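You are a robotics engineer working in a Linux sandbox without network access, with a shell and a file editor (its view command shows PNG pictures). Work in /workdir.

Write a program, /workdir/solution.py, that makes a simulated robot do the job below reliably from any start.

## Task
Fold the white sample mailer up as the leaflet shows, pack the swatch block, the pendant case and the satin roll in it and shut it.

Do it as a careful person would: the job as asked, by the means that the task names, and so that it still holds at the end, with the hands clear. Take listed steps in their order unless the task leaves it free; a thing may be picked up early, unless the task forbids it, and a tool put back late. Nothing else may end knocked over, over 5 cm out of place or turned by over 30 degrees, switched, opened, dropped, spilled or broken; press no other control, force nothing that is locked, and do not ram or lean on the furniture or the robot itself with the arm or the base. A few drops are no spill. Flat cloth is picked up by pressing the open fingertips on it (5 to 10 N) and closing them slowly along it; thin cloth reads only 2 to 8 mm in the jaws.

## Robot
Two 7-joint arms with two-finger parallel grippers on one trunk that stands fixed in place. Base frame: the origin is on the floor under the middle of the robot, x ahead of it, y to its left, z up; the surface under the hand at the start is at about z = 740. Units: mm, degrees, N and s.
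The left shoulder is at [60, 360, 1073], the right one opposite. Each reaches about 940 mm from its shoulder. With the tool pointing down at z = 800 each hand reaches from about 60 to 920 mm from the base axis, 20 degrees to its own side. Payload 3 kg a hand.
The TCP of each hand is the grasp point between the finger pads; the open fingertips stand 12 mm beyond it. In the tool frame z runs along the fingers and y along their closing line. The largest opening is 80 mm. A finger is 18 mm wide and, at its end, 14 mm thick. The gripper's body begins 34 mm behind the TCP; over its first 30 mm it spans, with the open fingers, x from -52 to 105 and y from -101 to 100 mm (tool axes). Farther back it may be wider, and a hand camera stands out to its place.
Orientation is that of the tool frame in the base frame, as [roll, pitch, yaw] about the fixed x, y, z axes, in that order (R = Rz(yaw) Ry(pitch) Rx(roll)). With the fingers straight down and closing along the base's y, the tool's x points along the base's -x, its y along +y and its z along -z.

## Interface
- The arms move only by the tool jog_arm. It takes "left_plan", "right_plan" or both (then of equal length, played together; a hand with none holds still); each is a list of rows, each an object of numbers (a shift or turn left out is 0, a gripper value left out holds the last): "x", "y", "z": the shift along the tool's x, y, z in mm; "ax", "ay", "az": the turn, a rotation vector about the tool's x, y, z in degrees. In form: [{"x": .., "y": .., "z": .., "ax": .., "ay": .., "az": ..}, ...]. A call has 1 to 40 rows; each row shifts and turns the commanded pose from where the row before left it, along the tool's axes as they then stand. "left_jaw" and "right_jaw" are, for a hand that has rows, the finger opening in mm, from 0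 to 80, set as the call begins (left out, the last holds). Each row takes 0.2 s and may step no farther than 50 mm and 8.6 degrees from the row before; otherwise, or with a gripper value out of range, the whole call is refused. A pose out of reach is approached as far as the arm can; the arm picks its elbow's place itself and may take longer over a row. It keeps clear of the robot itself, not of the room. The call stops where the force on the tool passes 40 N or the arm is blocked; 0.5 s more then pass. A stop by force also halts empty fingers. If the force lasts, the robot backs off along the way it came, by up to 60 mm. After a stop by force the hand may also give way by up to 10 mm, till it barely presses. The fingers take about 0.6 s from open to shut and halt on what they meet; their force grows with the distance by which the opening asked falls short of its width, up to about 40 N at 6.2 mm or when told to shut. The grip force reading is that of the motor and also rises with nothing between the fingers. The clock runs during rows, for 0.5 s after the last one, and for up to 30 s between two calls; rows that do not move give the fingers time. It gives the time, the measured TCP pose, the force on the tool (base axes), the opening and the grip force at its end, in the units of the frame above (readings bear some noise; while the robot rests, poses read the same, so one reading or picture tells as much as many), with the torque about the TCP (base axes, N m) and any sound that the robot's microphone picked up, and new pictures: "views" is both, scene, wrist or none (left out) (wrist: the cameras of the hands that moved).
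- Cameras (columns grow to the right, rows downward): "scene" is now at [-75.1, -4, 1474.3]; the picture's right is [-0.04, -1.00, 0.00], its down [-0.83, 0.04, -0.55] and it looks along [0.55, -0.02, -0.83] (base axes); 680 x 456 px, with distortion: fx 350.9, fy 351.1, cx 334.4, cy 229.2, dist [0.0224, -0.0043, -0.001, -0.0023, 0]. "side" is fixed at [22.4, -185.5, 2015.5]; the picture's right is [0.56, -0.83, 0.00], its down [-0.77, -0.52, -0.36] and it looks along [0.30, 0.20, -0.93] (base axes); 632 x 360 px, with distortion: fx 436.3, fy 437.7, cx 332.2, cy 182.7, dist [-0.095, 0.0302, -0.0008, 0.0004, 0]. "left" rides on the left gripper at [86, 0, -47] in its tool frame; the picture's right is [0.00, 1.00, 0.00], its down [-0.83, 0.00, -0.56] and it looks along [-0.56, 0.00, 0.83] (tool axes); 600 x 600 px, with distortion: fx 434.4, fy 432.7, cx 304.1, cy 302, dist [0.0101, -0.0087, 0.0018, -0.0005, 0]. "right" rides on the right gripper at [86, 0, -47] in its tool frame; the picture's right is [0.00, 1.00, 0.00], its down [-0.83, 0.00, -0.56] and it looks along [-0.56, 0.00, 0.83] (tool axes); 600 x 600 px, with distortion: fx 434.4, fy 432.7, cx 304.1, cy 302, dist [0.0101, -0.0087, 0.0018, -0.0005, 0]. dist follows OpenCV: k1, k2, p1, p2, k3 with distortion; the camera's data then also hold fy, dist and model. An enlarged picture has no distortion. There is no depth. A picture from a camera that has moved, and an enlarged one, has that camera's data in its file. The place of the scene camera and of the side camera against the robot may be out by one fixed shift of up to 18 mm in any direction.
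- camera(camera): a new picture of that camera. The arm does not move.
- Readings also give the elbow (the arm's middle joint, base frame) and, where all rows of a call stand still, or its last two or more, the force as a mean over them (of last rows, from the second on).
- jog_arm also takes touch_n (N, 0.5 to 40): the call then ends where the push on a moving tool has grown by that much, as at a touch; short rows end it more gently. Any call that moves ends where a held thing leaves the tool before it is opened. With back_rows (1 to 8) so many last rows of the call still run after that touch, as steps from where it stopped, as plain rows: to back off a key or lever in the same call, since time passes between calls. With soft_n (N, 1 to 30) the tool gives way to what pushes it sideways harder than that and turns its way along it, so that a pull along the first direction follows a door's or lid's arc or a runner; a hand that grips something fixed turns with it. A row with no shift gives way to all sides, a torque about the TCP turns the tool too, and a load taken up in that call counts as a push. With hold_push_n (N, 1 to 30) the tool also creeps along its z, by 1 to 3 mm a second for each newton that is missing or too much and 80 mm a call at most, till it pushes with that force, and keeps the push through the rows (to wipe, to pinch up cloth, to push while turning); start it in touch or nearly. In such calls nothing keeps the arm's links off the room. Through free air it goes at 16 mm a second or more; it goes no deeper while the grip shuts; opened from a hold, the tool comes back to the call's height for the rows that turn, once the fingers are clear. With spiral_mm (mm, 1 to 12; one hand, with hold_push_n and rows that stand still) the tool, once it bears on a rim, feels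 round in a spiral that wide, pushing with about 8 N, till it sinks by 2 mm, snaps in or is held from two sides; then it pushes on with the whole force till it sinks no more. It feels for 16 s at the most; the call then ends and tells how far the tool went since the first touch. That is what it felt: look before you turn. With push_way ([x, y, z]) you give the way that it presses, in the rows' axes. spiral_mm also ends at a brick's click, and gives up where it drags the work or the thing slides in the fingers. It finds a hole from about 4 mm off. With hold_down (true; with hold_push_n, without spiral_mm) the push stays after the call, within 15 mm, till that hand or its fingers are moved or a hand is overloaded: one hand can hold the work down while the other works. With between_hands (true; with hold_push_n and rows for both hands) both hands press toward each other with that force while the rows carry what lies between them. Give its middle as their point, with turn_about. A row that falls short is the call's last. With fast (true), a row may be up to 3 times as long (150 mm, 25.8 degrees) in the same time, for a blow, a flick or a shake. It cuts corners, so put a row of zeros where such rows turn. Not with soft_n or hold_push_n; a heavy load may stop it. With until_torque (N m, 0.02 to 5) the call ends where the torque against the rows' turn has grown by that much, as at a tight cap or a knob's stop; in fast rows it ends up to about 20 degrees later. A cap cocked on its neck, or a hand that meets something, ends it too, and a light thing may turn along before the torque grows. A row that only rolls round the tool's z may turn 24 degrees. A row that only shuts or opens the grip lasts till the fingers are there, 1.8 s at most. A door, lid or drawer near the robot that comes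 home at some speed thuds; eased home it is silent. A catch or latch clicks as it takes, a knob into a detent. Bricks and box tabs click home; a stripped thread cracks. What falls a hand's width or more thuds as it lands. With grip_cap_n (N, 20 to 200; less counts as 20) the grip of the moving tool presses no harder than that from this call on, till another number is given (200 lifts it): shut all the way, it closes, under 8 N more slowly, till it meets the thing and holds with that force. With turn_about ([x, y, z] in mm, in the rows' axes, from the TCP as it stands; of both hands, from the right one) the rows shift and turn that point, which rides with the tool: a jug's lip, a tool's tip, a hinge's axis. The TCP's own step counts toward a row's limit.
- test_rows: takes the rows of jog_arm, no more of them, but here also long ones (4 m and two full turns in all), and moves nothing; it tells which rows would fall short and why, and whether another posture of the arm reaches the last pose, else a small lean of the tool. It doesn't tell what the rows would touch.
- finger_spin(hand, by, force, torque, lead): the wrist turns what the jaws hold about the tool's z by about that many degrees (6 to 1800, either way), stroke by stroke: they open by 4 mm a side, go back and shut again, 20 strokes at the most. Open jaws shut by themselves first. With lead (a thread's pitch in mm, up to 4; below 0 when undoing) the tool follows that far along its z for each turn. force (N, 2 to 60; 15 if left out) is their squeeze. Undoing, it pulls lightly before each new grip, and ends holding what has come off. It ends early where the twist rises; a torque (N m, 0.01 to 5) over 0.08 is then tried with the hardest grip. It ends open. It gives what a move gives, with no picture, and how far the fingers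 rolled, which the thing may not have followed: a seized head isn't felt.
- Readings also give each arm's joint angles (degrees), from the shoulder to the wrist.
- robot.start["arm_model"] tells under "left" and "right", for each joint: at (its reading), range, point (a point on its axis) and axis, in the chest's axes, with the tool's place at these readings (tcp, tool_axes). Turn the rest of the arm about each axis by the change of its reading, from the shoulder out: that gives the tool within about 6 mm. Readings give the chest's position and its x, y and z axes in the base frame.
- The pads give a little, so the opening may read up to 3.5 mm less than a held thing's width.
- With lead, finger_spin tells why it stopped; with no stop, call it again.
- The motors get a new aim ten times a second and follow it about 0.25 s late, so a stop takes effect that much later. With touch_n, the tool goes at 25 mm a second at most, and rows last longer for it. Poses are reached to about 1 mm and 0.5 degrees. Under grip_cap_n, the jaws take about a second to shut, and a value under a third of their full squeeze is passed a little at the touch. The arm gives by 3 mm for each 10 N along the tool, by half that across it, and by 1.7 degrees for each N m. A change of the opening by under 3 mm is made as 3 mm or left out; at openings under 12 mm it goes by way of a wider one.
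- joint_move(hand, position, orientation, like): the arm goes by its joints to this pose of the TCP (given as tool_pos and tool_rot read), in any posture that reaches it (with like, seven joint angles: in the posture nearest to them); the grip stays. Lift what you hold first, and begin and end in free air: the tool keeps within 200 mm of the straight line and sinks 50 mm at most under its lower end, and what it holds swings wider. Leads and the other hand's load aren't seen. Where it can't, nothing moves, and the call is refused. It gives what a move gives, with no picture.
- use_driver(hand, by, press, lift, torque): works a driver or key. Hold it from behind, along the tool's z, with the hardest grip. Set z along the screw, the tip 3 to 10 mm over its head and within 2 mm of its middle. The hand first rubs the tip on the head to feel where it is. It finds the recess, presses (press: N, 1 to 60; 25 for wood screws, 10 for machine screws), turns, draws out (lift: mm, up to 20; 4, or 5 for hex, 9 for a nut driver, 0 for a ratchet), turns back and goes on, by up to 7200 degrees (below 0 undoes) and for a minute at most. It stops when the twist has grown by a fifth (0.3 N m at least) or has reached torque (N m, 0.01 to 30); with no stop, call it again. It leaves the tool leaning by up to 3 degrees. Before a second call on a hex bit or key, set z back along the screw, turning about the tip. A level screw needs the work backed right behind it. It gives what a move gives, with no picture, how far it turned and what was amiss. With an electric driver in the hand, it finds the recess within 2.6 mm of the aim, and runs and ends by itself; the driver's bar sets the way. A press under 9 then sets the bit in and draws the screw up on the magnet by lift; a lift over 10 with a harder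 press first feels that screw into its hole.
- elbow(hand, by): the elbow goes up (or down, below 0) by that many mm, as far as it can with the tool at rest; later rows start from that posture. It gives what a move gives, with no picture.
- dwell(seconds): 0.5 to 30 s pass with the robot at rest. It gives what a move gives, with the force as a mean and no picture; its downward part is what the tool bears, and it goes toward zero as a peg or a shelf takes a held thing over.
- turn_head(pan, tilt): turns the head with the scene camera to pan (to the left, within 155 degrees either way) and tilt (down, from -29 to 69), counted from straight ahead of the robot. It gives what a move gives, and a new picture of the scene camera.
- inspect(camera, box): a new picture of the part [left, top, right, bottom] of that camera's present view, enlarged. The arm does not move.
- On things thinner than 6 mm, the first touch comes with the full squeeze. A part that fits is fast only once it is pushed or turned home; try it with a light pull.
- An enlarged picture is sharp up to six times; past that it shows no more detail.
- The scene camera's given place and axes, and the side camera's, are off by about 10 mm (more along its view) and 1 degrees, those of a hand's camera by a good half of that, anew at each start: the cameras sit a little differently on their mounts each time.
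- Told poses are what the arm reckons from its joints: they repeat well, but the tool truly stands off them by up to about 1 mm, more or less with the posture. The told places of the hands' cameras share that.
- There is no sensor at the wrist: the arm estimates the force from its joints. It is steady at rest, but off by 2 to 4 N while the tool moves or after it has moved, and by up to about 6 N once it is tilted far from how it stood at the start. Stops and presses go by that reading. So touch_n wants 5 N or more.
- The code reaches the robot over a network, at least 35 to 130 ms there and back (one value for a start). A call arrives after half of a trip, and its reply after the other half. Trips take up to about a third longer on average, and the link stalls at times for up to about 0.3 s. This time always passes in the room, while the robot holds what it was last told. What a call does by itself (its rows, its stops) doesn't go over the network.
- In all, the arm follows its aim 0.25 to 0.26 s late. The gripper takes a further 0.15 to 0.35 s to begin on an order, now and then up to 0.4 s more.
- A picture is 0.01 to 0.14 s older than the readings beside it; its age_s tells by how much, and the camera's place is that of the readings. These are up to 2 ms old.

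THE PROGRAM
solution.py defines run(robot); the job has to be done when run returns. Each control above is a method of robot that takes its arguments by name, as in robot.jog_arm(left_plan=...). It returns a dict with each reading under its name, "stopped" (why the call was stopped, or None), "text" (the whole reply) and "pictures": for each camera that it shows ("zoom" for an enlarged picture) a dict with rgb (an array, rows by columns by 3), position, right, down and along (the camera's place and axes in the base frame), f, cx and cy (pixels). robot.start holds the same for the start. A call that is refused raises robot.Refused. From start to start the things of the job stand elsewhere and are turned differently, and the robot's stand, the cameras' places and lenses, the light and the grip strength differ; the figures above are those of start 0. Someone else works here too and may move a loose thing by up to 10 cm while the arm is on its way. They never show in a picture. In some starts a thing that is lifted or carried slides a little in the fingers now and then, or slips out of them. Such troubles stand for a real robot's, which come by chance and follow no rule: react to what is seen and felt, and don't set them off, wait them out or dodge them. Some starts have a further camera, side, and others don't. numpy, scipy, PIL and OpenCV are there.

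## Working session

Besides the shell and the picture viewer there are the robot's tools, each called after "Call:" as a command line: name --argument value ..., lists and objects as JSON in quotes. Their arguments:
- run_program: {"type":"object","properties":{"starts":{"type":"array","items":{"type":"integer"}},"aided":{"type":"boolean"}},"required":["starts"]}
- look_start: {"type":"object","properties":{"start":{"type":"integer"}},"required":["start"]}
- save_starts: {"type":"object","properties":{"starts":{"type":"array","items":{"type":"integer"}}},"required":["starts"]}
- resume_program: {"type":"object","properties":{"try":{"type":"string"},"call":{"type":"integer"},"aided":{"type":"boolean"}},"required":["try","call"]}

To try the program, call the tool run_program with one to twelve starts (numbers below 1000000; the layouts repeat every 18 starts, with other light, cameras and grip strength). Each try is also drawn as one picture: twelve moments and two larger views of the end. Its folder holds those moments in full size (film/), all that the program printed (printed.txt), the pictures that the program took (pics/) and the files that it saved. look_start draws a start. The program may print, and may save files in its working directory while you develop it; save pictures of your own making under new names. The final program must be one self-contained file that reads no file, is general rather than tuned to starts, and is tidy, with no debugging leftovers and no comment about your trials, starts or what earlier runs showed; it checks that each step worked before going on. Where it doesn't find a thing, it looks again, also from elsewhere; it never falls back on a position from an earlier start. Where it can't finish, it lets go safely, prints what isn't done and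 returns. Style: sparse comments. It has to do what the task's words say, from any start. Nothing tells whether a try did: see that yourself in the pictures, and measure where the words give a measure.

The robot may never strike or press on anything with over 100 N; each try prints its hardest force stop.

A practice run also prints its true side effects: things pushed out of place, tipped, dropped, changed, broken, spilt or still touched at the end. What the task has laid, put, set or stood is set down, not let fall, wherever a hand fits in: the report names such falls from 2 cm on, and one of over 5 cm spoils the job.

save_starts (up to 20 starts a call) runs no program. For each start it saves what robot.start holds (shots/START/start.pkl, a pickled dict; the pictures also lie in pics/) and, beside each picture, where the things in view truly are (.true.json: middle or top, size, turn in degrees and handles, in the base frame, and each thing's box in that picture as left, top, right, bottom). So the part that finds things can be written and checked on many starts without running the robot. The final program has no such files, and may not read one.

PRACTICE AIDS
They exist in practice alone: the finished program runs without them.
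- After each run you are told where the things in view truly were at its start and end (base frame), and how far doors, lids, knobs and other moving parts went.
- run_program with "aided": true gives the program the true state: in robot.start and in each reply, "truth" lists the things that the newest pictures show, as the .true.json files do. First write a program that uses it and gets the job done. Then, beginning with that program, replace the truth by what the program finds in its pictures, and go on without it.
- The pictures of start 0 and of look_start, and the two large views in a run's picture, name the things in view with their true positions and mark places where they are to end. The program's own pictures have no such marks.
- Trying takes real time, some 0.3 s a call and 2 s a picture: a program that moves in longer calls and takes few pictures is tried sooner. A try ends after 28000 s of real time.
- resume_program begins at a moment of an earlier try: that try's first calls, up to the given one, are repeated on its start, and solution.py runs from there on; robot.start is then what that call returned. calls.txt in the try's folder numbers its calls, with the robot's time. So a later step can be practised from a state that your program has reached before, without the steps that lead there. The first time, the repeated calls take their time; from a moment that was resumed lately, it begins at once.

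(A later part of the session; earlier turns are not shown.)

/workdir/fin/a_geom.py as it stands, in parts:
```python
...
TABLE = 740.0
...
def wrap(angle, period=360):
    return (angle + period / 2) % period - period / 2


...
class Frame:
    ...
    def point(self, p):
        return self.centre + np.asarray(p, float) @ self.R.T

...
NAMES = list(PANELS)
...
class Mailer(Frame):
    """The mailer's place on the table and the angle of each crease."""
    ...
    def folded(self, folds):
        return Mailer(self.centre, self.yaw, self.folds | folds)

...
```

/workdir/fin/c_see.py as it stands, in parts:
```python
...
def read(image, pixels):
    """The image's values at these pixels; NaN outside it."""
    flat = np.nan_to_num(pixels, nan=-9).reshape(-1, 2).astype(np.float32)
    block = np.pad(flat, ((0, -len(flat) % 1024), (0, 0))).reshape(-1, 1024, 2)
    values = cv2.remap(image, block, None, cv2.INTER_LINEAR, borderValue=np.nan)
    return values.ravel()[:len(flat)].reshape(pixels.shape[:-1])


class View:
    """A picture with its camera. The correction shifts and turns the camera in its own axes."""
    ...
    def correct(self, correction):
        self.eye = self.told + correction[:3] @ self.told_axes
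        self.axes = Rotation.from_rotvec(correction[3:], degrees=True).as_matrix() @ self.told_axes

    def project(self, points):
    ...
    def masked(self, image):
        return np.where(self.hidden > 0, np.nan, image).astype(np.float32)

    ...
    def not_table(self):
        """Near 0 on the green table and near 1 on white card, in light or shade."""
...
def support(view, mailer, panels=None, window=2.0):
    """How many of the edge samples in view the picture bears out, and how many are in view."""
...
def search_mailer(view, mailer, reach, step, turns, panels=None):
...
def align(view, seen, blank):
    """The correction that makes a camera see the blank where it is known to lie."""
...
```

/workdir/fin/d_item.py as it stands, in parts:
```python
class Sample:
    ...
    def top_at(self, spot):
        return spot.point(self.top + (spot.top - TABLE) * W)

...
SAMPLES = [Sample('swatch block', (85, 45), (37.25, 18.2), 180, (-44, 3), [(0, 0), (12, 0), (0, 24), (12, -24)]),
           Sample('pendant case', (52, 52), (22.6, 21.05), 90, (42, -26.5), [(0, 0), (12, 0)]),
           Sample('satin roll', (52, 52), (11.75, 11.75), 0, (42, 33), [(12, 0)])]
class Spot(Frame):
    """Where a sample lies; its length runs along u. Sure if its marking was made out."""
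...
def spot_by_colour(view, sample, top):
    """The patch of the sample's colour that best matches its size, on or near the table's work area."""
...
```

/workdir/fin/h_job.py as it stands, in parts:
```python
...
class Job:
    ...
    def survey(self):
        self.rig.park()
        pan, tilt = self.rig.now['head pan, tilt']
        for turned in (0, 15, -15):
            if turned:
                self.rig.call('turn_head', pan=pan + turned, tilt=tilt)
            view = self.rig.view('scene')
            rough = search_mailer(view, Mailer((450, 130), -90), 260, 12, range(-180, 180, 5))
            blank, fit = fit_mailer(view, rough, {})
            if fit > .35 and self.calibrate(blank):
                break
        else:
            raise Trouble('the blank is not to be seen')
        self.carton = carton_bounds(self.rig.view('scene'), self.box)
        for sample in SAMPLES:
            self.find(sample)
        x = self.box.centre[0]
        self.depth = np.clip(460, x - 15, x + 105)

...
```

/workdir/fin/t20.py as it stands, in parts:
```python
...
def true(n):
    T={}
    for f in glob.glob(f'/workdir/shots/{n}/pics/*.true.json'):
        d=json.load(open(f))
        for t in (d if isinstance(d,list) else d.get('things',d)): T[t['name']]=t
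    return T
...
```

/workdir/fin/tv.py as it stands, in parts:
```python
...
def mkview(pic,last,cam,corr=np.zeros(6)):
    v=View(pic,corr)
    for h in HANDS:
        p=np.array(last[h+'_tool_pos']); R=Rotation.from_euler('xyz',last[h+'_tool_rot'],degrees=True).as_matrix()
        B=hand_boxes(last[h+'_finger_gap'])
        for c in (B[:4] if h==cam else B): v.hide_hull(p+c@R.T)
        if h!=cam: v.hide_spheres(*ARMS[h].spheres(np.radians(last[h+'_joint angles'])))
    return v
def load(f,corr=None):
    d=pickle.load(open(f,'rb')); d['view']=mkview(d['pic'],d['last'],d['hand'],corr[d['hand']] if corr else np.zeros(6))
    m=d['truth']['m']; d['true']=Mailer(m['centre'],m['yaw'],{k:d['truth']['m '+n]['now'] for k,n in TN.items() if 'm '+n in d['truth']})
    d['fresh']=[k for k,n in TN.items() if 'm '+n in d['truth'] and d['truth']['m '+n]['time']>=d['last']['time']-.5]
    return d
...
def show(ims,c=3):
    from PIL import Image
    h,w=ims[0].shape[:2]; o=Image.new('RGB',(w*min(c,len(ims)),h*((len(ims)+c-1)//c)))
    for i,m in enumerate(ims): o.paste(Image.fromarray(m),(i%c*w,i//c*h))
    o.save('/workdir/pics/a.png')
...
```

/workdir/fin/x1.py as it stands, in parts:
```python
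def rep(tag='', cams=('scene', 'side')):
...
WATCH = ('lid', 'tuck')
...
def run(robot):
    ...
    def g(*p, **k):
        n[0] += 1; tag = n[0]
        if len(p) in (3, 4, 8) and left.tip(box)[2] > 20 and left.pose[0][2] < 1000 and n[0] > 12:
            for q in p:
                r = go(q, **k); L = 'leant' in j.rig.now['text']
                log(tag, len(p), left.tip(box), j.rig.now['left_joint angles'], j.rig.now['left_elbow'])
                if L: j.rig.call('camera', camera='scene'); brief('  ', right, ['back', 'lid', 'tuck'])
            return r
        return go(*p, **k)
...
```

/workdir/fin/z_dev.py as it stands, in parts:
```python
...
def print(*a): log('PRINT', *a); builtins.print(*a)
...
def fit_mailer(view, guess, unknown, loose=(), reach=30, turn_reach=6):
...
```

View /workdir/pics/a.png

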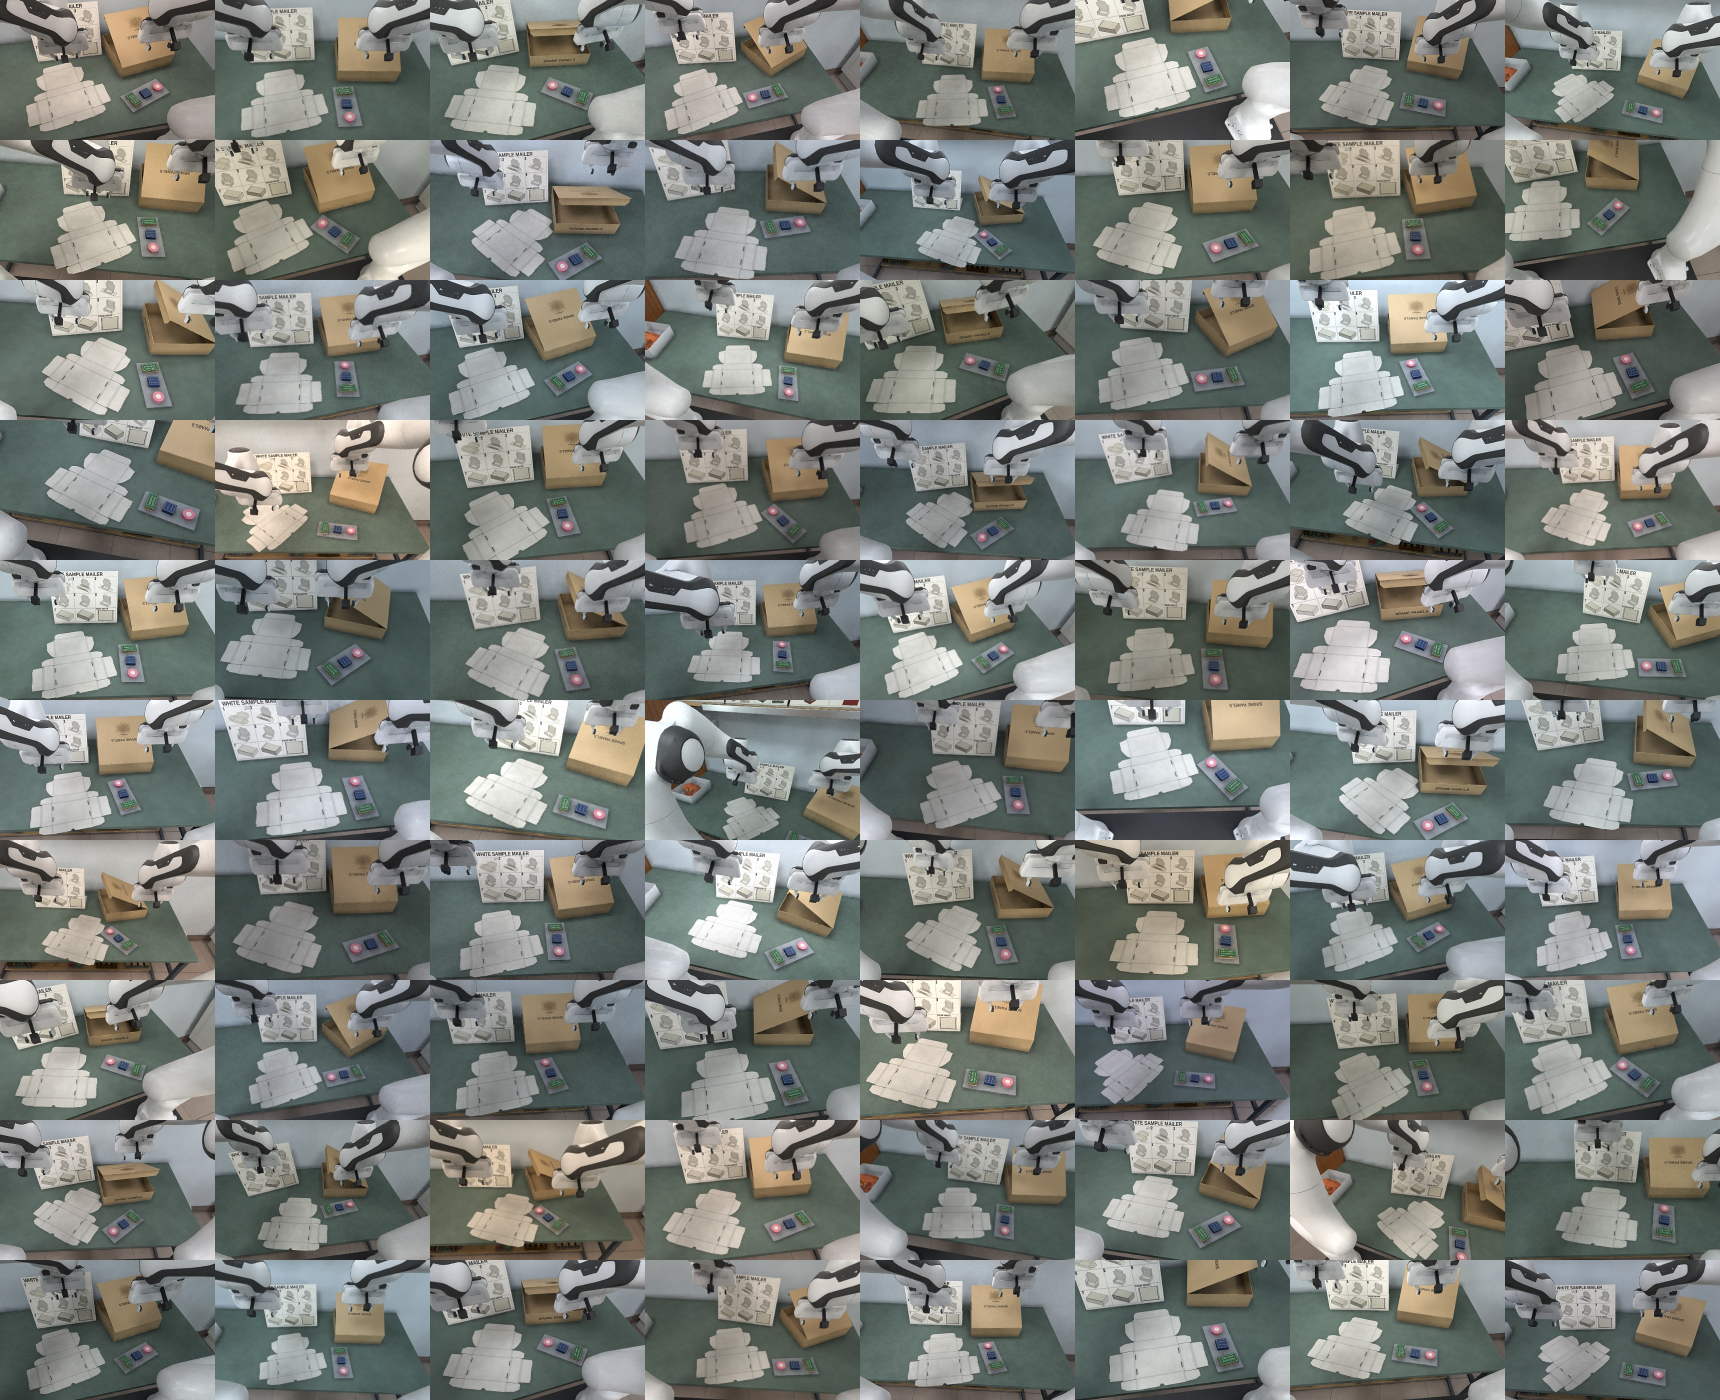

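```bash
cd /workdir/fin; cat > t23.py <<'E'
exec(open('tv.py').read())
import json
from multiprocessing import Pool
def one(n):
    S=pickle.load(open(f'/workdir/shots/{n}/start.pkl','rb'))
    T={t['name']:t for c in ('scene','left','right') for t in json.load(open(f'/workdir/shots/{n}/pics/000_{c}.true.json'))['things']}
    m=T['white sample mailer']; M=Mailer(m['centre'],m['yaw'])
    v=mkview(S['pictures']['scene'],S,'scene')
    rough=search_mailer(v,Mailer((450,130),-90),260,12,range(-180,180,5)); b,q=fit_mailer(v,rough,{})
    c=align(v,b,M); v.correct(c)
    L=np.log(cv2.GaussianBlur(v.rgb,(0,0),1)+6)
    def col(P): 
        x=np.array([np.nanmedian(read(v.masked(L[...,k]),v.project(P))) for k in range(3)]); return np.array([x[0]-x[1],x[2]-x[1]])
    wh=col(M.point([(u,w,3) for u in range(-90,91,15) for w in range(-60,241,30)]))
    out=[n,q,math.dist(b.centre,M.centre),wrap(b.yaw-M.yaw),*wh]
    out+=list(col(np.array([(x,y,740.) for x in range(350,600,20) for y in range(480,600,20)]))-wh)
    errs=[]
    for s in SAMPLES:
        t=T[s.name]; sp=Spot(t['centre'],t['yaw'],767,True); out+=list(col(s.top_at(sp))-wh)
        r=spot_by_colour(v,s,TABLE+24); errs.append(math.dist(r.centre[:2],t['centre'][:2]) if r else 999)
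    return out+errs
if __name__=='__main__':
    cv2.setNumThreads(1)
    R=np.array(Pool(6).map(one,sorted(map(int,os.listdir('/workdir/shots')))))
    print('      n q dist yaw | white | table | swatch | pendant | roll | errs')
    for f in (np.nanmin,np.nanmedian,np.nanmax,np.nanstd): print(f(R,0))
    print(R[(R[:,1]<.5)|(R[:,2]>35)|(R[:,-3:].max(1)>10)])
E
nproc; time OMP_NUM_THREADS=1 OPENBLAS_NUM_THREADS=1 python3 t23.py 2>&1 | grep -v Warn
```

```text
2
  x=np.array([np.nanmedian(read(v.masked(L[...,k]),v.project(P))) for k in range(3)]); return np.array([x[0]-x[1],x[2]-x[1]])
      n q dist yaw | white | table | swatch | pendant | roll | errs
[   0.      0.1     1.58 -117.61   -0.08   -0.16   -0.24   -0.18   -0.31   -0.21   -0.26   -0.1    -0.26   -0.12    0.41    0.73    0.77]
[1030.5     0.88   14.47   -0.07   -0.     -0.03   -0.16   -0.03   -0.27   -0.17   -0.2     0.33    0.36    0.13    5.88    6.83    6.27]
[1079.      0.99  431.91    3.37    0.19    0.06    0.27   -0.02    0.12    0.11    0.12    0.37    0.43    0.15  653.94  999.    774.4 ]
[399.77   0.22  56.29  17.83   0.03   0.04   0.05   0.02   0.06   0.05   0.04   0.07   0.1    0.04 105.16 140.39 107.25]
[[   3.      0.94   14.62    0.02    0.01   -0.03   -0.16   -0.03   -0.25   -0.14   -0.19    0.31    0.37    0.13    4.09   11.56    9.44]
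 [   4.      0.93   20.43    1.54   -0.05    0.     -0.16   -0.03   -0.26   -0.14   -0.18    0.32    0.3     0.1     5.04   10.89   13.29]
 [   5.      0.57   13.11    0.36    0.03   -0.06   -0.16   -0.03   -0.28   -0.2    -0.21    0.36    0.37    0.14   11.89    8.36    7.44]
 [  13.      0.88   15.24    0.81    0.     -0.04   -0.15   -0.03   -0.29   -0.19   -0.2     0.32    0.39    0.14    7.91   12.24    9.08]
 [  15.      0.88    1.58    0.4    -0.04    0.02   -0.16   -0.03   -0.27   -0.17   -0.19    0.32    0.35    0.12    6.81   11.17   12.61]
 [1000.      0.75   20.8    -0.01    0.07   -0.08   -0.16   -0.03   -0.22   -0.16   -0.21    0.34    0.36    0.15   12.41    9.1    12.9 ]
 [1003.      0.72   12.48   -0.99    0.04   -0.04   -0.15   -0.02   -0.25   -0.16   -0.18    0.34    0.36    0.14   15.21   10.92    9.89]
 [1006.      0.47   22.     -0.89    0.01   -0.04   -0.15   -0.04   -0.26   -0.18   -0.2     0.32    0.35    0.12   13.61   11.49   15.33]
 [1010.      0.66   32.9     0.72   -0.01    0.01   -0.15   -0.04   -0.24   -0.13   -0.18    0.32    0.4     0.15   13.33   14.31   10.64]
 [1011.      0.54   23.58   -1.79   -0.01    0.     -0.15   -0.03   -0.23   -0.16   -0.19    0.34    0.4     0.15    9.92   10.73   10.22]
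 [1015.      0.79   24.56   -0.57    0.01   -0.07   -0.16   -0.03   -0.28   -0.17   -0.2     0.34    0.34    0.13    7.34   11.75   12.64]
 [1017.      0.96   18.88    0.21   -0.01   -0.01   -0.17   -0.04   -0.24   -0.17   -0.18    0.28    0.36    0.13    3.5    10.11   10.02]
 [1022.      0.55    4.51   -0.87   -0.04    0.01   -0.15   -0.03   -0.21   -0.21   -0.2     0.33    0.35    0.13   15.32    9.97    7.73]
 [1025.      0.17  431.91  -78.73   -0.02   -0.12   -0.03   -0.02    0.09    0.08     nan     nan     nan     nan  506.92  570.27  656.76]
 [1031.      0.85   21.93   -1.32    0.05   -0.06   -0.16   -0.03   -0.25   -0.17   -0.21    0.34    0.32    0.12   12.16    6.8     6.27]
 [1036.      0.55   14.27   -0.21   -0.     -0.03   -0.16   -0.03   -0.2    -0.15   -0.2     0.35    0.25    0.11   18.19   14.51   17.89]
 [1039.      0.58   19.17   -0.64   -0.02   -0.04   -0.16   -0.03   -0.25   -0.17   -0.19    0.33    0.36    0.13   15.43    9.91    9.58]
 [1042.      0.48   26.67    0.62   -0.01   -0.03   -0.15   -0.03   -0.26   -0.16   -0.18    0.31    0.4     0.15    8.08    7.39    8.79]
 [1047.      0.37   43.3    -0.6    -0.03    0.     -0.16   -0.03   -0.21   -0.15   -0.2     0.32    0.24    0.09   14.13   16.93   18.51]
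 [1048.      0.24   90.36    3.37    0.07   -0.08   -0.15   -0.04   -0.17   -0.04   -0.16   -0.04   -0.15   -0.04  118.3   116.01  113.82]
 [1049.      0.52   13.29   -1.27    0.01   -0.     -0.16   -0.03   -0.09   -0.11   -0.19    0.32    0.19    0.08   30.39   23.29   20.97]
 [1053.      0.14  198.25 -117.61    0.13   -0.16    0.     -0.18   -0.08    0.1    -0.08    0.1    -0.08    0.1   653.94  695.05  774.4 ]
 [1055.      0.69    1.92    0.4    -0.01    0.01   -0.16   -0.03   -0.27   -0.2    -0.2     0.33    0.37    0.14   11.91    6.49    6.79]
 [1056.      0.84   14.65   -0.1     0.02   -0.05   -0.16   -0.04   -0.31   -0.18   -0.21    0.33    0.32    0.12   11.18    6.13    4.96]
 [1060.      0.54   13.53    0.22    0.05   -0.07   -0.15   -0.03   -0.27   -0.16   -0.19    0.34    0.39    0.15   10.9     6.3    10.89]
 [1064.      0.91   14.46   -0.32    0.02   -0.03   -0.16   -0.02   -0.29   -0.15   -0.2     0.34    0.38    0.15   10.39   11.58    8.23]
 [1066.      0.15  149.97   -7.14    0.19   -0.07   -0.24   -0.1    -0.26   -0.1    -0.26   -0.1    -0.26   -0.12  192.78  999.    196.22]
 [1067.      0.1   309.03 -109.55   -0.08   -0.11    0.27   -0.16    0.12    0.11    0.12    0.1     0.23   -0.01  646.91  481.97  335.77]
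 [1069.      0.69   13.41    0.4     0.01   -0.03   -0.15   -0.03   -0.26   -0.17   -0.22    0.35    0.35    0.13    9.13   11.02   11.84]
 [1072.      0.54   21.89   -1.08   -0.01   -0.02   -0.16   -0.03   -0.23   -0.19   -0.22    0.37    0.33    0.12   17.49   15.08   19.88]
 [1073.      0.61   25.72   -0.01   -0.04   -0.     -0.17   -0.02   -0.26   -0.2    -0.2     0.32    0.35    0.13   14.94    8.33    9.29]
 [1075.      0.83    6.43   -0.19    0.04   -0.06   -0.15   -0.03   -0.24   -0.18   -0.21    0.34    0.36    0.13   11.33    8.7     7.58]
 [1076.      0.65   26.32    0.87    0.     -0.02   -0.15   -0.03   -0.28   -0.21   -0.19    0.33    0.34    0.12   12.6     8.87    9.82]]
real	2m36.126s
user	4m20.264s
sys	0m41.010s
```

```bash
cd /workdir/fin; cat > t24.py <<'E'
exec(open('tv.py').read())
import json
from PIL import Image
ims=[]
for n in (1025,1048,1053,1066,1067,1047):
    S=pickle.load(open(f'/workdir/shots/{n}/start.pkl','rb'))
    v=mkview(S['pictures']['scene'],S,'scene'); im=v.rgb.copy(); im[v.hidden>0]*=.6
    ims.append(np.vstack([im,np.repeat(np.nan_to_num(v.not_table(),nan=.5)[...,None]*255,3,2)]).astype(np.uint8)); print(S['head pan, tilt'],im.shape)
show([cv2.resize(i,(510,684)) for i in ims])
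def load(f):
    j=json.load(open(f[:-4]+'.json')); j['rgb']=np.array(Image.open(f).convert('RGB')); return j
SH={n:89 for n in NAMES if n not in ('base','lid','tuck')}
v=View(load('/workdir/runs/131_start20/pics/493_left.png'))
b,q=fit_mailer(v,Mailer((480,200),-118,SH|{'lid':-18}),{'lid':(-45,10)},['tuck'],130,32); print(b.centre,b.yaw,q)
b=b.folded({'lid':90,'tuck':90})
for k in (534,538,542):
    v=View(load(f'/workdir/runs/131_start20/pics/{k}_left.png')); U_={'lid':(-30,90),'tuck':(0,100)}
    F=[fit_mailer(v,b,U_),fit_mailer(v,b,U_,(),130,32)]
    for m,q in F: print(k,m.centre,m.yaw,m.folds['lid'],m.folds['tuck'],q,support(v,m))
    m,q=max(F,key=lambda f:f[1])
    if q>.58: b=m
E
python3 t24.py
```

```text
[0.6, 50.8] (456, 680, 3)
[0.6, 51.2] (456, 680, 3)
[-6.0, 52.5] (456, 680, 3)
[-0.7, 51.2] (456, 680, 3)
[-6.2, 56.3] (456, 680, 3)
[0.2, 58.0] (456, 680, 3)
[459.04 204.22 740.  ] -114.21342687579944 0.5295313572550546
534 [460.73 204.59 740.  ] -113.95305969426735 14.0769021009529 25.0 0.1204273680316482 (np.float64(20.472652565380194), 170)
534 [521.89 164.92 740.  ] -147.2364447417412 8.668354068869286 70.0 0.5377748662778102 (np.float64(112.93272191834015), 210)
538 [475.49 212.24 740.  ] -122.65358646229014 86.75900270756605 27.292283054888344 0.14129249606066643 (np.float64(27.410744235769286), 194)
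538 [535.2  159.35 740.  ] -138.66456839645454 21.337227272325915 -1.0666202906002133 0.2562579216076622 (np.float64(41.513783300441276), 162)
542 [457.1  204.45 740.  ] -113.86201598455321 -2.185217116355896 90.0 0.14268864302251394 (np.float64(16.123816661544076), 113)
542 [521.85 162.52 740.  ] -147.46109787460873 89.36954409864381 80.31975916573614 0.5973172500642168 (np.float64(121.85271901310023), 204)
```

View /workdir/pics/a.png

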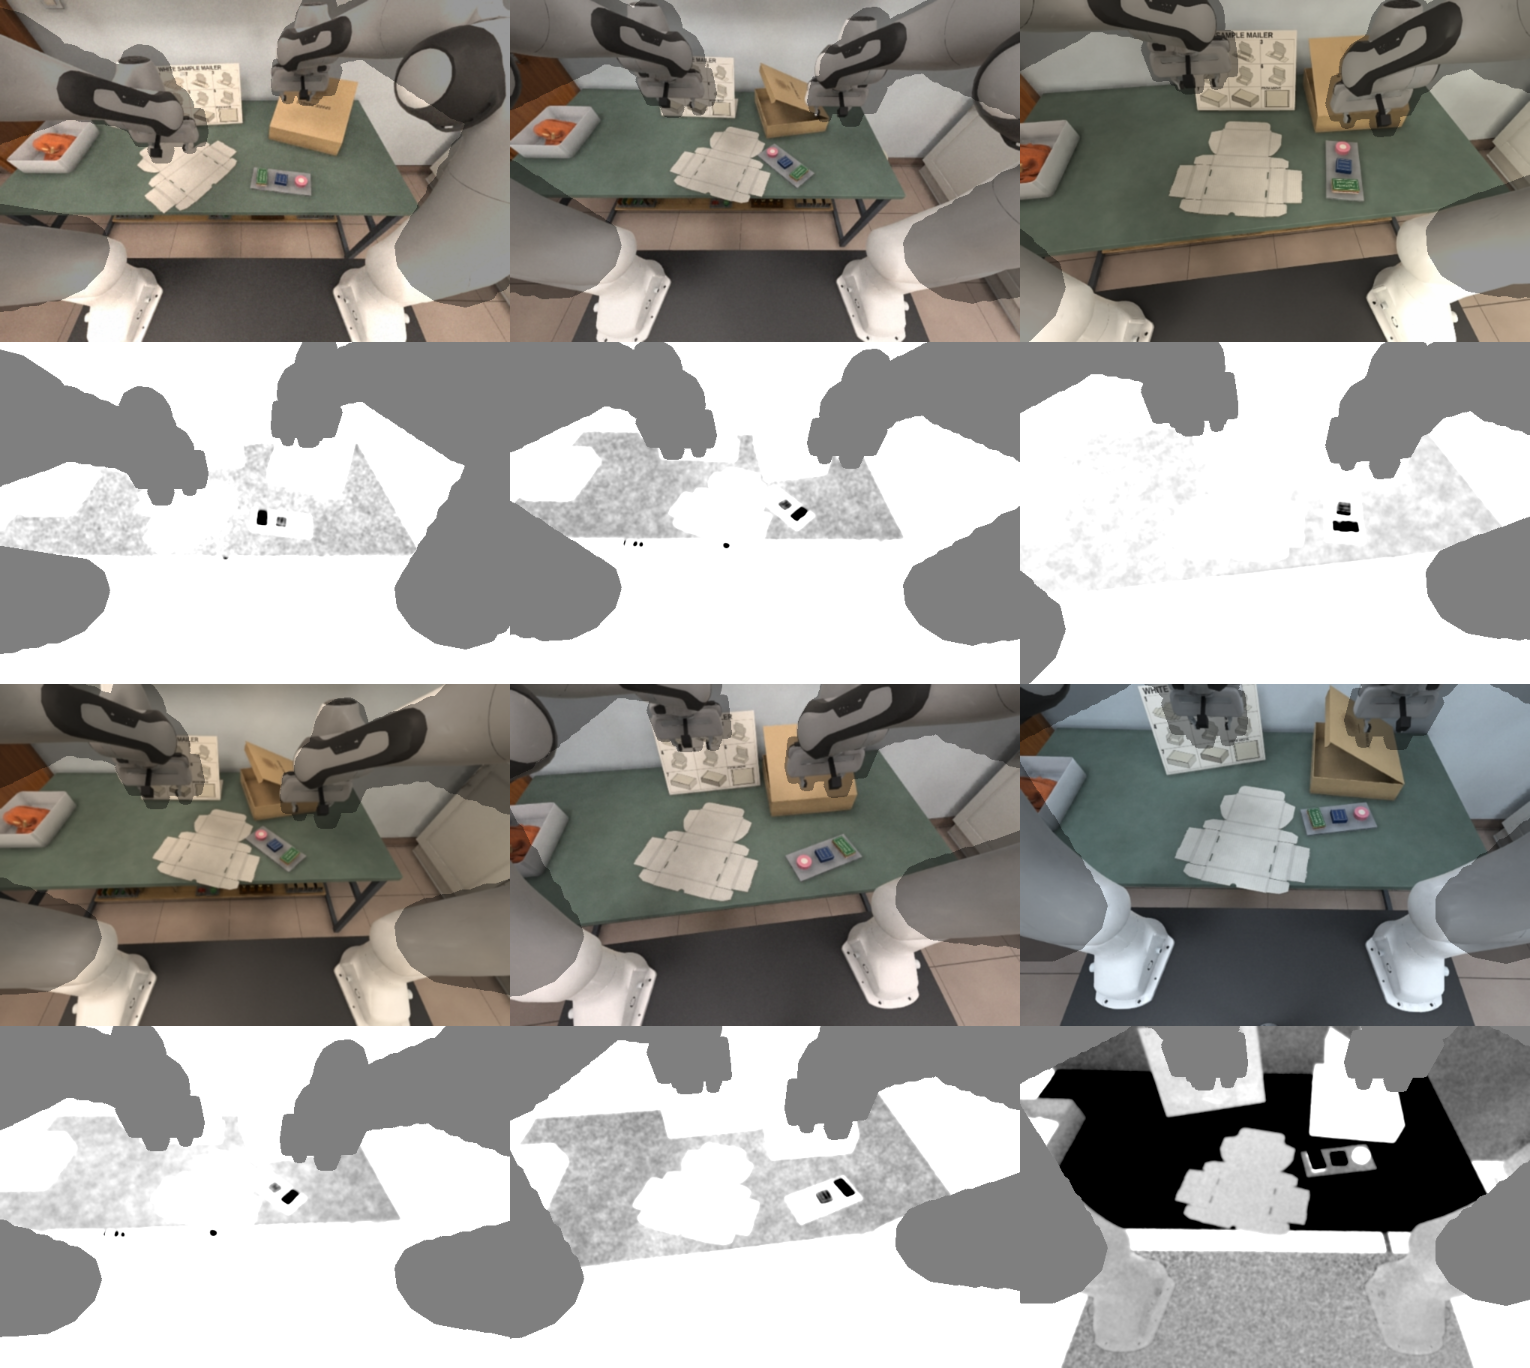

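```bash
cd /workdir/fin; cp x_common.py x1.py; cat >> x1.py <<'E'
_shut = Job.shut
def shut(self):
    global WATCH
    for h in self.rig.hands:
        def mk(h):
            go, sw = h.go, h.swing_to
            def g(*p, **k):
                try: return go(*p, **k)
                finally: rep(h.name[0] + str(len(p)), ('scene',))
            def s(*a):
                q0 = self.rig.now[h.name + '_joint angles']
                try: return sw(*a)
                finally: log('SWING', q0, self.rig.now[h.name + '_joint angles']); rep('sw', ('scene',))
            h.go, h.swing_to = g, s
        mk(h)
    _shut(self)
Job.shut = shut
E
./mk extra=x1.py
```

```text
(no output)
```

Call:
run_program --starts '[20]' --aided true

```text
start 20: the program ran to its end; ended at 1001 s after 569 calls; force stops 0; side effects: none; picture: runs/136_start20/film.png
truly, at the start (base frame, mm): white sample mailer middle [439.0, 222.0, 741.0], turned -123.0 degrees; swatch block middle [436.0, -219.0, 758.0], turned -139.0 degrees; white sample mailer inside top [442.0, 220.0, 743.0], turned -123.0 degrees; pendant case middle [384.0, -152.0, 758.0], turned -146.0 degrees; satin roll middle [332.0, -85.0, 758.0], turned -142.0 degrees; mailing box lid middle [744.0, -187.0, 900.0], turned to 25.8 degrees (shut 0.0, open 125.0); white sample mailer back wall middle [521.0, 169.0, 741.0], turned to -0.0 degrees (shut 90.0, open 0.0); white sample mailer left outer wall middle [511.0, 336.0, 741.0], turned to 0.0 degrees (shut 90.0, open 0.0); white sample mailer left back ear middle [594.0, 285.0, 741.0], turned to 0.0 degrees (shut 90.0, open 0.0); white sample mailer left wall top middle [528.0, 361.0, 741.0], turned to 0.0 degrees (shut 90.0, open 0.0);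 white sample mailer front wall middle [356.0, 275.0, 741.0], turned to 0.0 degrees (shut 90.0, open 0.0); white sample mailer right lid wing middle [542.0, 17.0, 741.0], turned to 0.0 degrees (shut 90.0, open 0.0); sample board middle [384.0, -152.0, 744.0], turned -142.0 degrees; white sample mailer left inner wall middle [543.0, 386.0, 741.0], turned to 0.0 degrees (shut 90.0, open 0.0); white sample mailer left front ear middle [431.0, 390.0, 741.0], turned to -0.0 degrees (shut 90.0, open 0.0); white sample mailer lid middle [602.0, 117.0, 741.0], turned to 0.0 degrees (shut 90.0, open 0.0)
truly, at the end (base frame, mm): white sample mailer middle [464.0, 208.0, 741.0], turned -115.0 degrees; swatch block middle [482.0, 246.0, 752.0], turned 155.0 degrees; white sample mailer inside top [468.0, 206.0, 743.0], turned -115.0 degrees; pendant case middle [421.0, 184.0, 752.0], turned -116.0 degrees; satin roll middle [475.0, 157.0, 752.0], turned -143.0 degrees; white sample mailer left wall top middle [509.0, 303.0, 794.0], turned to 93.1 degrees (shut 90.0, open 0.0); white sample mailer left front ear middle [473.0, 320.0, 767.0], turned to 89.6 degrees (shut 90.0, open 0.0); white sample mailer left lid wing middle [503.0, 295.0, 775.0], turned to 94.0 degrees (shut 90.0, open 0.0); white sample mailer left outer wall middle [510.0, 306.0, 768.0], turned to 89.5 degrees (shut 90.0, open 0.0)
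truly, parts that move: mailing box lid turns from 0 (shut) to 125 (open) degrees: 25.8 at the start, 25.8 to 28.4 on the way, 28.4 at the end; white sample mailer back wall turns from 90 (shut) to 0 (open) degrees: -0 at the start, -0 to 132.1 on the way, 90.6 at the end; white sample mailer left outer wall turns from 90 (shut) to 0 (open) degrees: 0 at the start, -0.1 to 90.5 on the way, 89.5 at the end; white sample mailer left back ear turns from 90 (shut) to 0 (open) degrees: 0 at the start, -1.2 to 170.1 on the way, 89.6 at the end; white sample mailer left wall top turns from 90 (shut) to 0 (open) degrees: 0 at the start, 0 to 99.5 on the way, 93.1 at the end; white sample mailer front wall turns from 90 (shut) to 0 (open) degrees: 0 at the start, 0 to 136.5 on the way, 89.8 at the end; white sample mailer right lid wing turns from 90 (shut) to 0 (open) degrees: 0 at the start, 0 to 172 on the way, 94.1 at the end; white sample mailer left inner wall turns from 90 (shut) to 0 (open) degrees: 0 at the start, 0 to 109.8 on the way, 86.1 at the end
Backing out: stopped in row 5 (right hand): the held thing left the tool; the commanded pose is now the measured one
The mailer is folded, packed and shut.
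```

```bash
cd /workdir/runs/136_start20; grep -n "" log.txt | sed -n '/> bend_wings/,$p' | cut -c1-230; grep -E "carry|FIT" log.txt | cut -c1-120 | head -40
```

```text
96:428 > bend_wings
97:428 > carry 207 -115
98:428 > hold_lid right
99:434 > fold_wing left
100:454 > hold_lid left
101:461 > fold_wing right
102:488 FIT left q0.77 [461. 208.] -115 mv [0. 2.] err [-0.1 -1.1] 0.5 lid -15/-16 Lw 94/94 Lt 89/94 Rw 95/94
103:489 > shut
104:489 > carry 207 -115
105:489 > pin_box right
106:491 r4 |  Lw=94.0 Lt=93.6 | m [0.1 1.1]
107:492 SWING [-17.3, -30.6, -15.4, 143.4, -8.4, 66.6, -27.0] [52.6, -9.9, 5.6, 146.0, 71.3, 6.0, -76.3]
108:493 sw |  lid=-15.7 Lw=94.0 Rw=94.2 Ri=86.8 | m [0.1 1.1]
109:495 r2 |  lid=-15.7 Lw=94.0 Rw=94.2 Ri=86.8 | m [0.1 1.1] ('r', [-1.0, 1.0, 1.0], [169.5, -0.5, 149.8], 0.0)
110:497 r1 |  lid=-15.7 Lt=93.6 Li=85.6 Rw=94.2 Ri=86.8 | m [0.1 1.1] ('r', [-1.0, -2.0, 1.0], [110.5, -0.5, 65.4], 0.0)
111:499 r1 |  lid=-15.7 Lt=93.6 Li=85.6 Rw=94.2 Ri=86.8 | m [0.1 1.1] ('r', [-1.0, 0.0, 1.0], [110.9, -0.2, 54.1], 0.0)
112:501 r5 |  lid=-15.6 Lt=93.6 Li=85.6 Rw=94.2 Ri=86.9 | m [0.1 1.1] ('r', [2.0, -2.0, 19.0], [109.7, 0.0, 53.4], 0.0)
113:501   < pin_box None ('r', [109.7, 0.0, 53.4], 0.0)
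114:501 > bend_tuck left
115:503 l4 |  lid=-15.6 Lt=93.6 Li=85.6 Rw=94.2 Ri=86.9 | m [-0.3  2. ] ('r', [2.0, -1.0, 19.0], [109.7, 0.0, 53.4], 0.0)
116:504 SWING [-17.3, -30.6, -15.4, 143.5, -8.5, 66.4, -27.5] [21.8, 14.4, 3.8, 101.1, -0.8, 79.6, -88.6]
117:505 sw |  lid=-15.6 Lt=93.6 Li=85.6 Rw=94.2 Ri=86.9 | m [-0.3  2. ] ('r', [1.0, -2.0, 19.0], [109.8, 0.1, 53.3], 0.0)
118:507 l2 |  lid=-15.6 Lw=94.0 Li=85.6 Rw=94.2 Ri=86.9 | m [-0.3  2. ] ('l', [1.0, -1.0, 2.0], [34.7, 115.5, 205.3], 59.9) ('r', [2.0, -2.0, 19.0], [109.8, 0.1, 53.3], 0.0)
119:509 l4 |  lid=-15.4 Lw=94.0 Li=85.6 Rw=94.2 Ri=86.9 | m [-0.3  2. ] ('l', [-0.0, 1.0, 4.0], [34.7, 115.8, 205.7], 2.7) ('r', [1.0, -1.0, 19.0], [109.8, 0.1, 53.2], 0.0)
120:511 l1 |  lid=-15.4 Lw=94.0 Li=85.6 Rw=94.2 Ri=86.9 | m [-0.3  2. ] ('l', [-0.0, 1.0, 4.0], [34.7, 115.8, 205.7], 2.7) ('r', [2.0, -1.0, 19.0], [109.8, 0.1, 53.2], 0.0)
121:513 l9 |  lid=11.7 Lw=94.0 Lt=93.6 Rw=94.2 Ri=86.9 | m [-0.3  2. ] ('l', [-0.0, -0.0, 4.0], [34.5, 36.3, 207.5], 2.9) ('r', [1.0, -1.0, 19.0], [109.9, 0.2, 53.1], 0.0)
122:515 l6 |  lid=-3.5 Lw=94.0 Li=85.6 Rw=94.2 Ri=86.9 | m [-0.3  2. ] ('l', [-0.0, -0.0, 3.0], [34.7, 82.1, 211.5], 2.9) ('r', [2.0, -2.0, 19.0], [109.9, 0.3, 53.0], 0.0)
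123:517 l15 |  tuck=52.7 Lw=94.0 Lt=93.6 Rw=94.2 Ri=86.9 | m [-0.3  2. ] ('l', [-2.0, 3.0, 9.0], [34.5, 67.3, 205.4], 2.7) ('r', [2.0, -1.0, 18.0], [110.0, 0.4, 53.1], 0.0)
124:519 l9 |  tuck=26.4 Lw=94.0 Li=85.6 Rw=94.2 Ri=86.9 | m [-0.3  2. ] ('l', [-3.0, 2.0, 7.0], [35.5, 64.5, 210.3], 2.7) ('r', [4.0, -2.0, 20.0], [110.3, 0.4, 53.1], 0.0)
125:521 l4 |  tuck=24.6 Lw=94.0 Li=85.6 Rw=94.2 | m [-0.3  2. ] ('l', [1.0, 2.0, -0.0], [35.8, 64.6, 210.6], 46.0) ('r', [3.0, -2.0, 20.0], [110.0, 0.4, 53.1], 0.0)
126:523 l1 |  tuck=24.6 Lw=94.0 Li=85.6 Rw=94.2 | m [-0.3  2. ] ('l', [0.0, 1.0, 0.0], [34.8, 44.2, 248.7], 46.0) ('r', [4.0, -1.0, 21.0], [110.0, 0.4, 53.1], 0.0)
127:523 > shut_lid left
128:525 l4 |  tuck=24.6 Lw=94.0 Li=85.6 Rw=94.2 | m [-0.3  2. ] ('l', [0.0, 1.0, -0.0], [34.7, 44.5, 248.4], 46.0) ('r', [3.0, -1.0, 20.0], [109.9, 0.4, 53.1], 0.0)
129:527 l1 |  tuck=24.6 Lw=94.0 Li=85.6 Rw=94.2 | m [-0.3  2. ] ('r', [3.0, -1.0, 20.0], [109.9, 0.4, 53.1], 0.0)
130:528 SWING [-90.4, 46.4, 114.9, 149.7, -69.1, 43.1, -42.0] [21.3, 4.3, 4.2, 115.4, -0.5, 75.2, -88.9]
131:529 sw |  tuck=24.6 Lw=94.0 Li=85.7 Rw=94.2 | m [-0.3  2. ] ('r', [3.0, -2.0, 19.0], [109.9, 0.5, 53.0], 0.0)
132:531 l2 |  tuck=24.6 Lw=94.0 Li=85.7 Rw=94.1 | m [-0.3  2. ] ('l', [1.0, -1.0, 3.0], [35.1, 81.1, 267.9], 46.0) ('r', [3.0, -2.0, 21.0], [109.9, 0.5, 53.0], 0.0)
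133:533 l1 |  tuck=24.6 Lw=94.0 Li=85.7 Rw=94.1 | m [-0.3  2. ] ('l', [0.0, -0.0, 2.0], [35.2, 80.9, 230.3], 46.0) ('r', [2.0, -1.0, 19.0], [109.9, 0.5, 53.0], 0.0)
134:535 l5 |  lid=12.4 tuck=71.6 Lw=94.0 Lt=93.6 Rw=94.1 | m [-0.3  2. ] ('l', [1.0, -2.0, 6.0], [35.0, 25.8, 191.1], 46.4) ('r', [2.0, -1.0, 20.0], [109.8, 0.5, 52.9], 0.0)
135:537 l5 |  lid=40.6 tuck=101.0 Lw=94.0 Lt=93.3 Rw=94.1 | m [-0.7  2.9] ('l', [-1.0, -3.0, 10.0], [35.2, -14.0, 134.0], 46.9) ('r', [3.0, -1.0, 18.0], [110.0, 0.6, 52.7], 0.0)
136:539 l3 |  lid=66.9 tuck=103.6 Lw=94.0 Lt=93.3 Rw=94.1 | m [-0.7  2.9] ('l', [-0.0, -5.0, 8.0], [35.1, -32.7, 93.3], 47.1) ('r', [2.0, 0.0, 19.0], [110.0, 0.6, 52.4], 0.0)
137:541 l2 |  lid=78.7 tuck=100.6 Lw=94.0 Lt=93.3 Rw=94.1 | m [-0.7  2.9] ('l', [-1.0, -5.0, 4.0], [35.0, -38.8, 72.0], 47.1) ('r', [2.0, -0.0, 19.0], [109.9, 0.6, 52.3], 0.0)
138:542 STOP stopped in row 3 (left hand): the held thing left the tool; the commanded pose is now the 
139:544 l3 |  lid=79.6 tuck=97.6 Lw=94.0 Lt=93.1 Rw=94.1 | m [-0.7  2.9] ('l', [0.0, 1.0, 3.0], [35.1, -43.9, 74.9], 46.2) ('r', [2.0, -1.0, 20.0], [110.1, 0.6, 52.1], 0.0)
140:546 l2 |  lid=89.3 tuck=90.2 Lw=94.0 Rw=94.1 | m [-1.6  2.5] ('l', [-1.0, -3.0, 16.0], [35.1, -44.6, 56.1], 46.2) ('r', [2.0, -0.0, 19.0], [110.1, 0.6, 52.0], 0.0)
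141:548 l3 |  lid=89.3 tuck=90.2 Lw=94.0 Lt=93.1 Rw=94.1 | m [-1.6  2.5] ('l', [1.0, 1.0, -1.0], [35.1, -45.7, 155.5], 46.0) ('r', [3.0, 0.0, 19.0], [110.1, 0.6, 52.0], 0.0)
142:550 r1 |  lid=89.3 tuck=90.2 Lw=94.0 Lt=93.1 Rw=94.1 | m [-1.6  2.5] ('l', [0.0, -0.0, 1.0], [34.9, -45.5, 154.9], 46.0) ('r', [-1.0, 1.0, 1.0], [110.1, 0.4, 56.5], 0.0)
143:552 r1 |  lid=89.3 tuck=90.2 Lw=94.0 Lt=93.1 Rw=94.1 | m [-1.6  2.5] ('l', [0.0, -0.0, 2.0], [35.0, -45.5, 154.9], 46.0) ('r', [-1.0, -1.0, 2.0], [170.4, -1.1, 130.8], 0.0)
144:554 l1 |  lid=89.3 tuck=90.2 Lt=93.1 Rw=94.1 | m [-1.6  2.5] ('r', [-1.0, 0.0, 1.0], [170.2, -1.3, 130.9], 0.0)
145:555 SWING [19.5, -28.5, 6.0, 152.4, 3.6, 54.0, -91.8] [-17.3, -30.6, -15.3, 143.5, -8.6, 66.4, -27.0]
146:556 sw |  lid=89.3 tuck=90.2 Lw=94.0 Rw=94.1 | m [-1.6  2.5] ('r', [-1.0, -0.0, 0.0], [170.1, -1.3, 130.8], 0.0)
147:558 r1 |  lid=89.3 tuck=90.2 Lt=93.1 Rw=94.1 | m [-1.6  2.5]
148:559 SWING [51.7, -10.0, 6.6, 146.2, 68.5, 5.8, -72.9] [-18.4, -30.3, -14.1, 143.3, -7.9, 66.5, -27.4]
149:560 sw |  Lw=94.0 Lt=93.1 | m [-1.6  2.5]
150:561 SWING [-17.3, -30.6, -15.3, 143.5, -8.7, 66.4, -27.0] [0.6, -5.5, -6.4, 128.8, 16.1, 67.0, -127.9]
151:562 sw |  lid=89.3 tuck=90.2 Lw=94.0 Lt=93.1 Li=86.1 | m [-1.6  2.5]
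152:564 l2 |  lid=89.3 tuck=90.2 Lw=94.0 Lt=93.1 Li=86.1 | m [-1.6  2.5] ('l', [1.0, -0.0, 2.0], [-168.9, 0.1, 239.0], 46.0)
153:565 FIT left q0.73 [463. 207.] -115 mv [-1.  2.] err [ 1.1 -0.1] 0.2 lid 88/89 tuck 85/90 Lt 89/93
154:567 l1 |  lid=89.3 tuck=90.2 Lw=94.0 Lt=93.1 Li=86.1 | m [-1.1  0.1]
155:568 SWING [0.6, -5.6, -6.5, 128.8, 16.0, 67.1, -127.8] [-17.4, -30.6, -15.4, 143.5, -8.2, 66.3, -27.5]
156:569 sw |  Lw=94.0 Lt=93.1 | m [-1.1  0.1]
157:569 PRINT The mailer is folded, packed and shut.
5 FIT scene q0.58 [464. 230.] -124 mv [ 1. -2.] err [-20.3  16.3] -0.7
7 FIT right q0.54 [439. 222.] -123 mv [ 21. -16.] err [ 0.4 -0.1] -0.1
18 FIT scene q0.58 [464. 230.] -124 mv [-20.  16.] err [-20.   16.3] -0.7
56 FIT left q0.27 [469. 215.] -115 mv [-10.  29.] err [  0.  -18.7] -0.0 F 82/63
56 FIT left q0.97 [486. 207.] -115 mv [-13.  48.] err [0.  0.4] -0.0 F 63/63
80 FIT left q0.94 [492. 204.] -114 mv [1. 6.] err [-0.   0.8] -0.3 F 76/77
81 > carry 209 -15
96 FIT left q0.96 [460. 207.] -15 mv [ 0. -2.] err [0.5 0.6] -0.2 F 77/77
135 FIT left q0.91 [459. 207.] -15 mv [-0. -1.] err [-0.6  0.1] -0.4 F 77/77 B 65/65 lid 1/-0
136 > carry 326 -90
150 FIT left q0.90 [458. 326.] -90 mv [-1. -3.] err [-0.2  0.2] 0.3 F 76/77 B 59/59 lid 1/-0
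161 FIT left q0.95 [458. 327.] -90 mv [-1.  0.] err [-0.7  0.3] 0.3 F 77/77 B 59/59 lid -0/-0 Lfe -1 Lbe -2
175 FIT left q0.93 [459. 327.] -90 mv [0. 0.] err [-0.6  0.6] 0.3 F 70/70 B 58/57 lid -0/-0 Lfe 86/86 Lbe 88
197 FIT right q0.88 [458. 326.] -90 mv [ 1. -0.] err [ 0.3 -0.8] 0.1 F 83/86 B 88/88 lid -28/-29 tuck -4/-1 Rfe 1 Rbe -1
211 FIT right q0.74 [459. 326.] -90 mv [-1.  1.] err [-0.3 -0. ] -0.2 lid -32/-30 tuck -4 Rfe 89/87 Rbe 92/91
258 FIT right q0.85 [466. 330.] -94 mv [-5.  7.] err [-1.2 -0. ] 0.4 lid -17/-17 tuck -4/-1
272 FIT left q0.88 [466. 333.] -94 mv [-3.  0.] err [-0.1 -0.5] 0.3 lid -17/-16 Lfe 87 Lbe 88
319 FIT left q0.73 [465. 333.] -93 mv [ 1. -1.] err [-0.5 -2.1] 0.6 lid -17/-16 Lt 89/94
321 > carry 207 -115
335 FIT left q0.76 [459. 209.] -115 mv [-0. -1.] err [-0.3 -0.8] 0.3 lid -16/-16 Lt 89/94
359 FIT left q0.76 [460. 209.] -115 mv [-1.  0.] err [ 0.2 -1.1] 0.3 lid -16/-16 Lt 89/94
360 > carry 207 -115
383 FIT left q0.75 [460. 209.] -115 mv [ 0. -0.] err [-0.7 -1.8] 0.3 lid -16/-16 Lt 89/94
384 > carry 207 -115
403 FIT left q0.76 [459. 209.] -115 mv [ 0. -0.] err [-0.2 -1.9] 0.4 lid -16/-16 Lt 89/94
404 > carry 207 -115
427 FIT left q0.75 [460. 209.] -115 mv [0. 0.] err [-0.1 -1.4] 0.4 lid -16/-16 Lt 89/94
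428 > carry 207 -115
488 FIT left q0.77 [461. 208.] -115 mv [0. 2.] err [-0.1 -1.1] 0.5 lid -15/-16 Lw 94/94 Lt 89/94 Rw 95/94
489 > carry 207 -115
565 FIT left q0.73 [463. 207.] -115 mv [-1.  2.] err [ 1.1 -0.1] 0.2 lid 88/89 tuck 85/90 Lt 89/93
```

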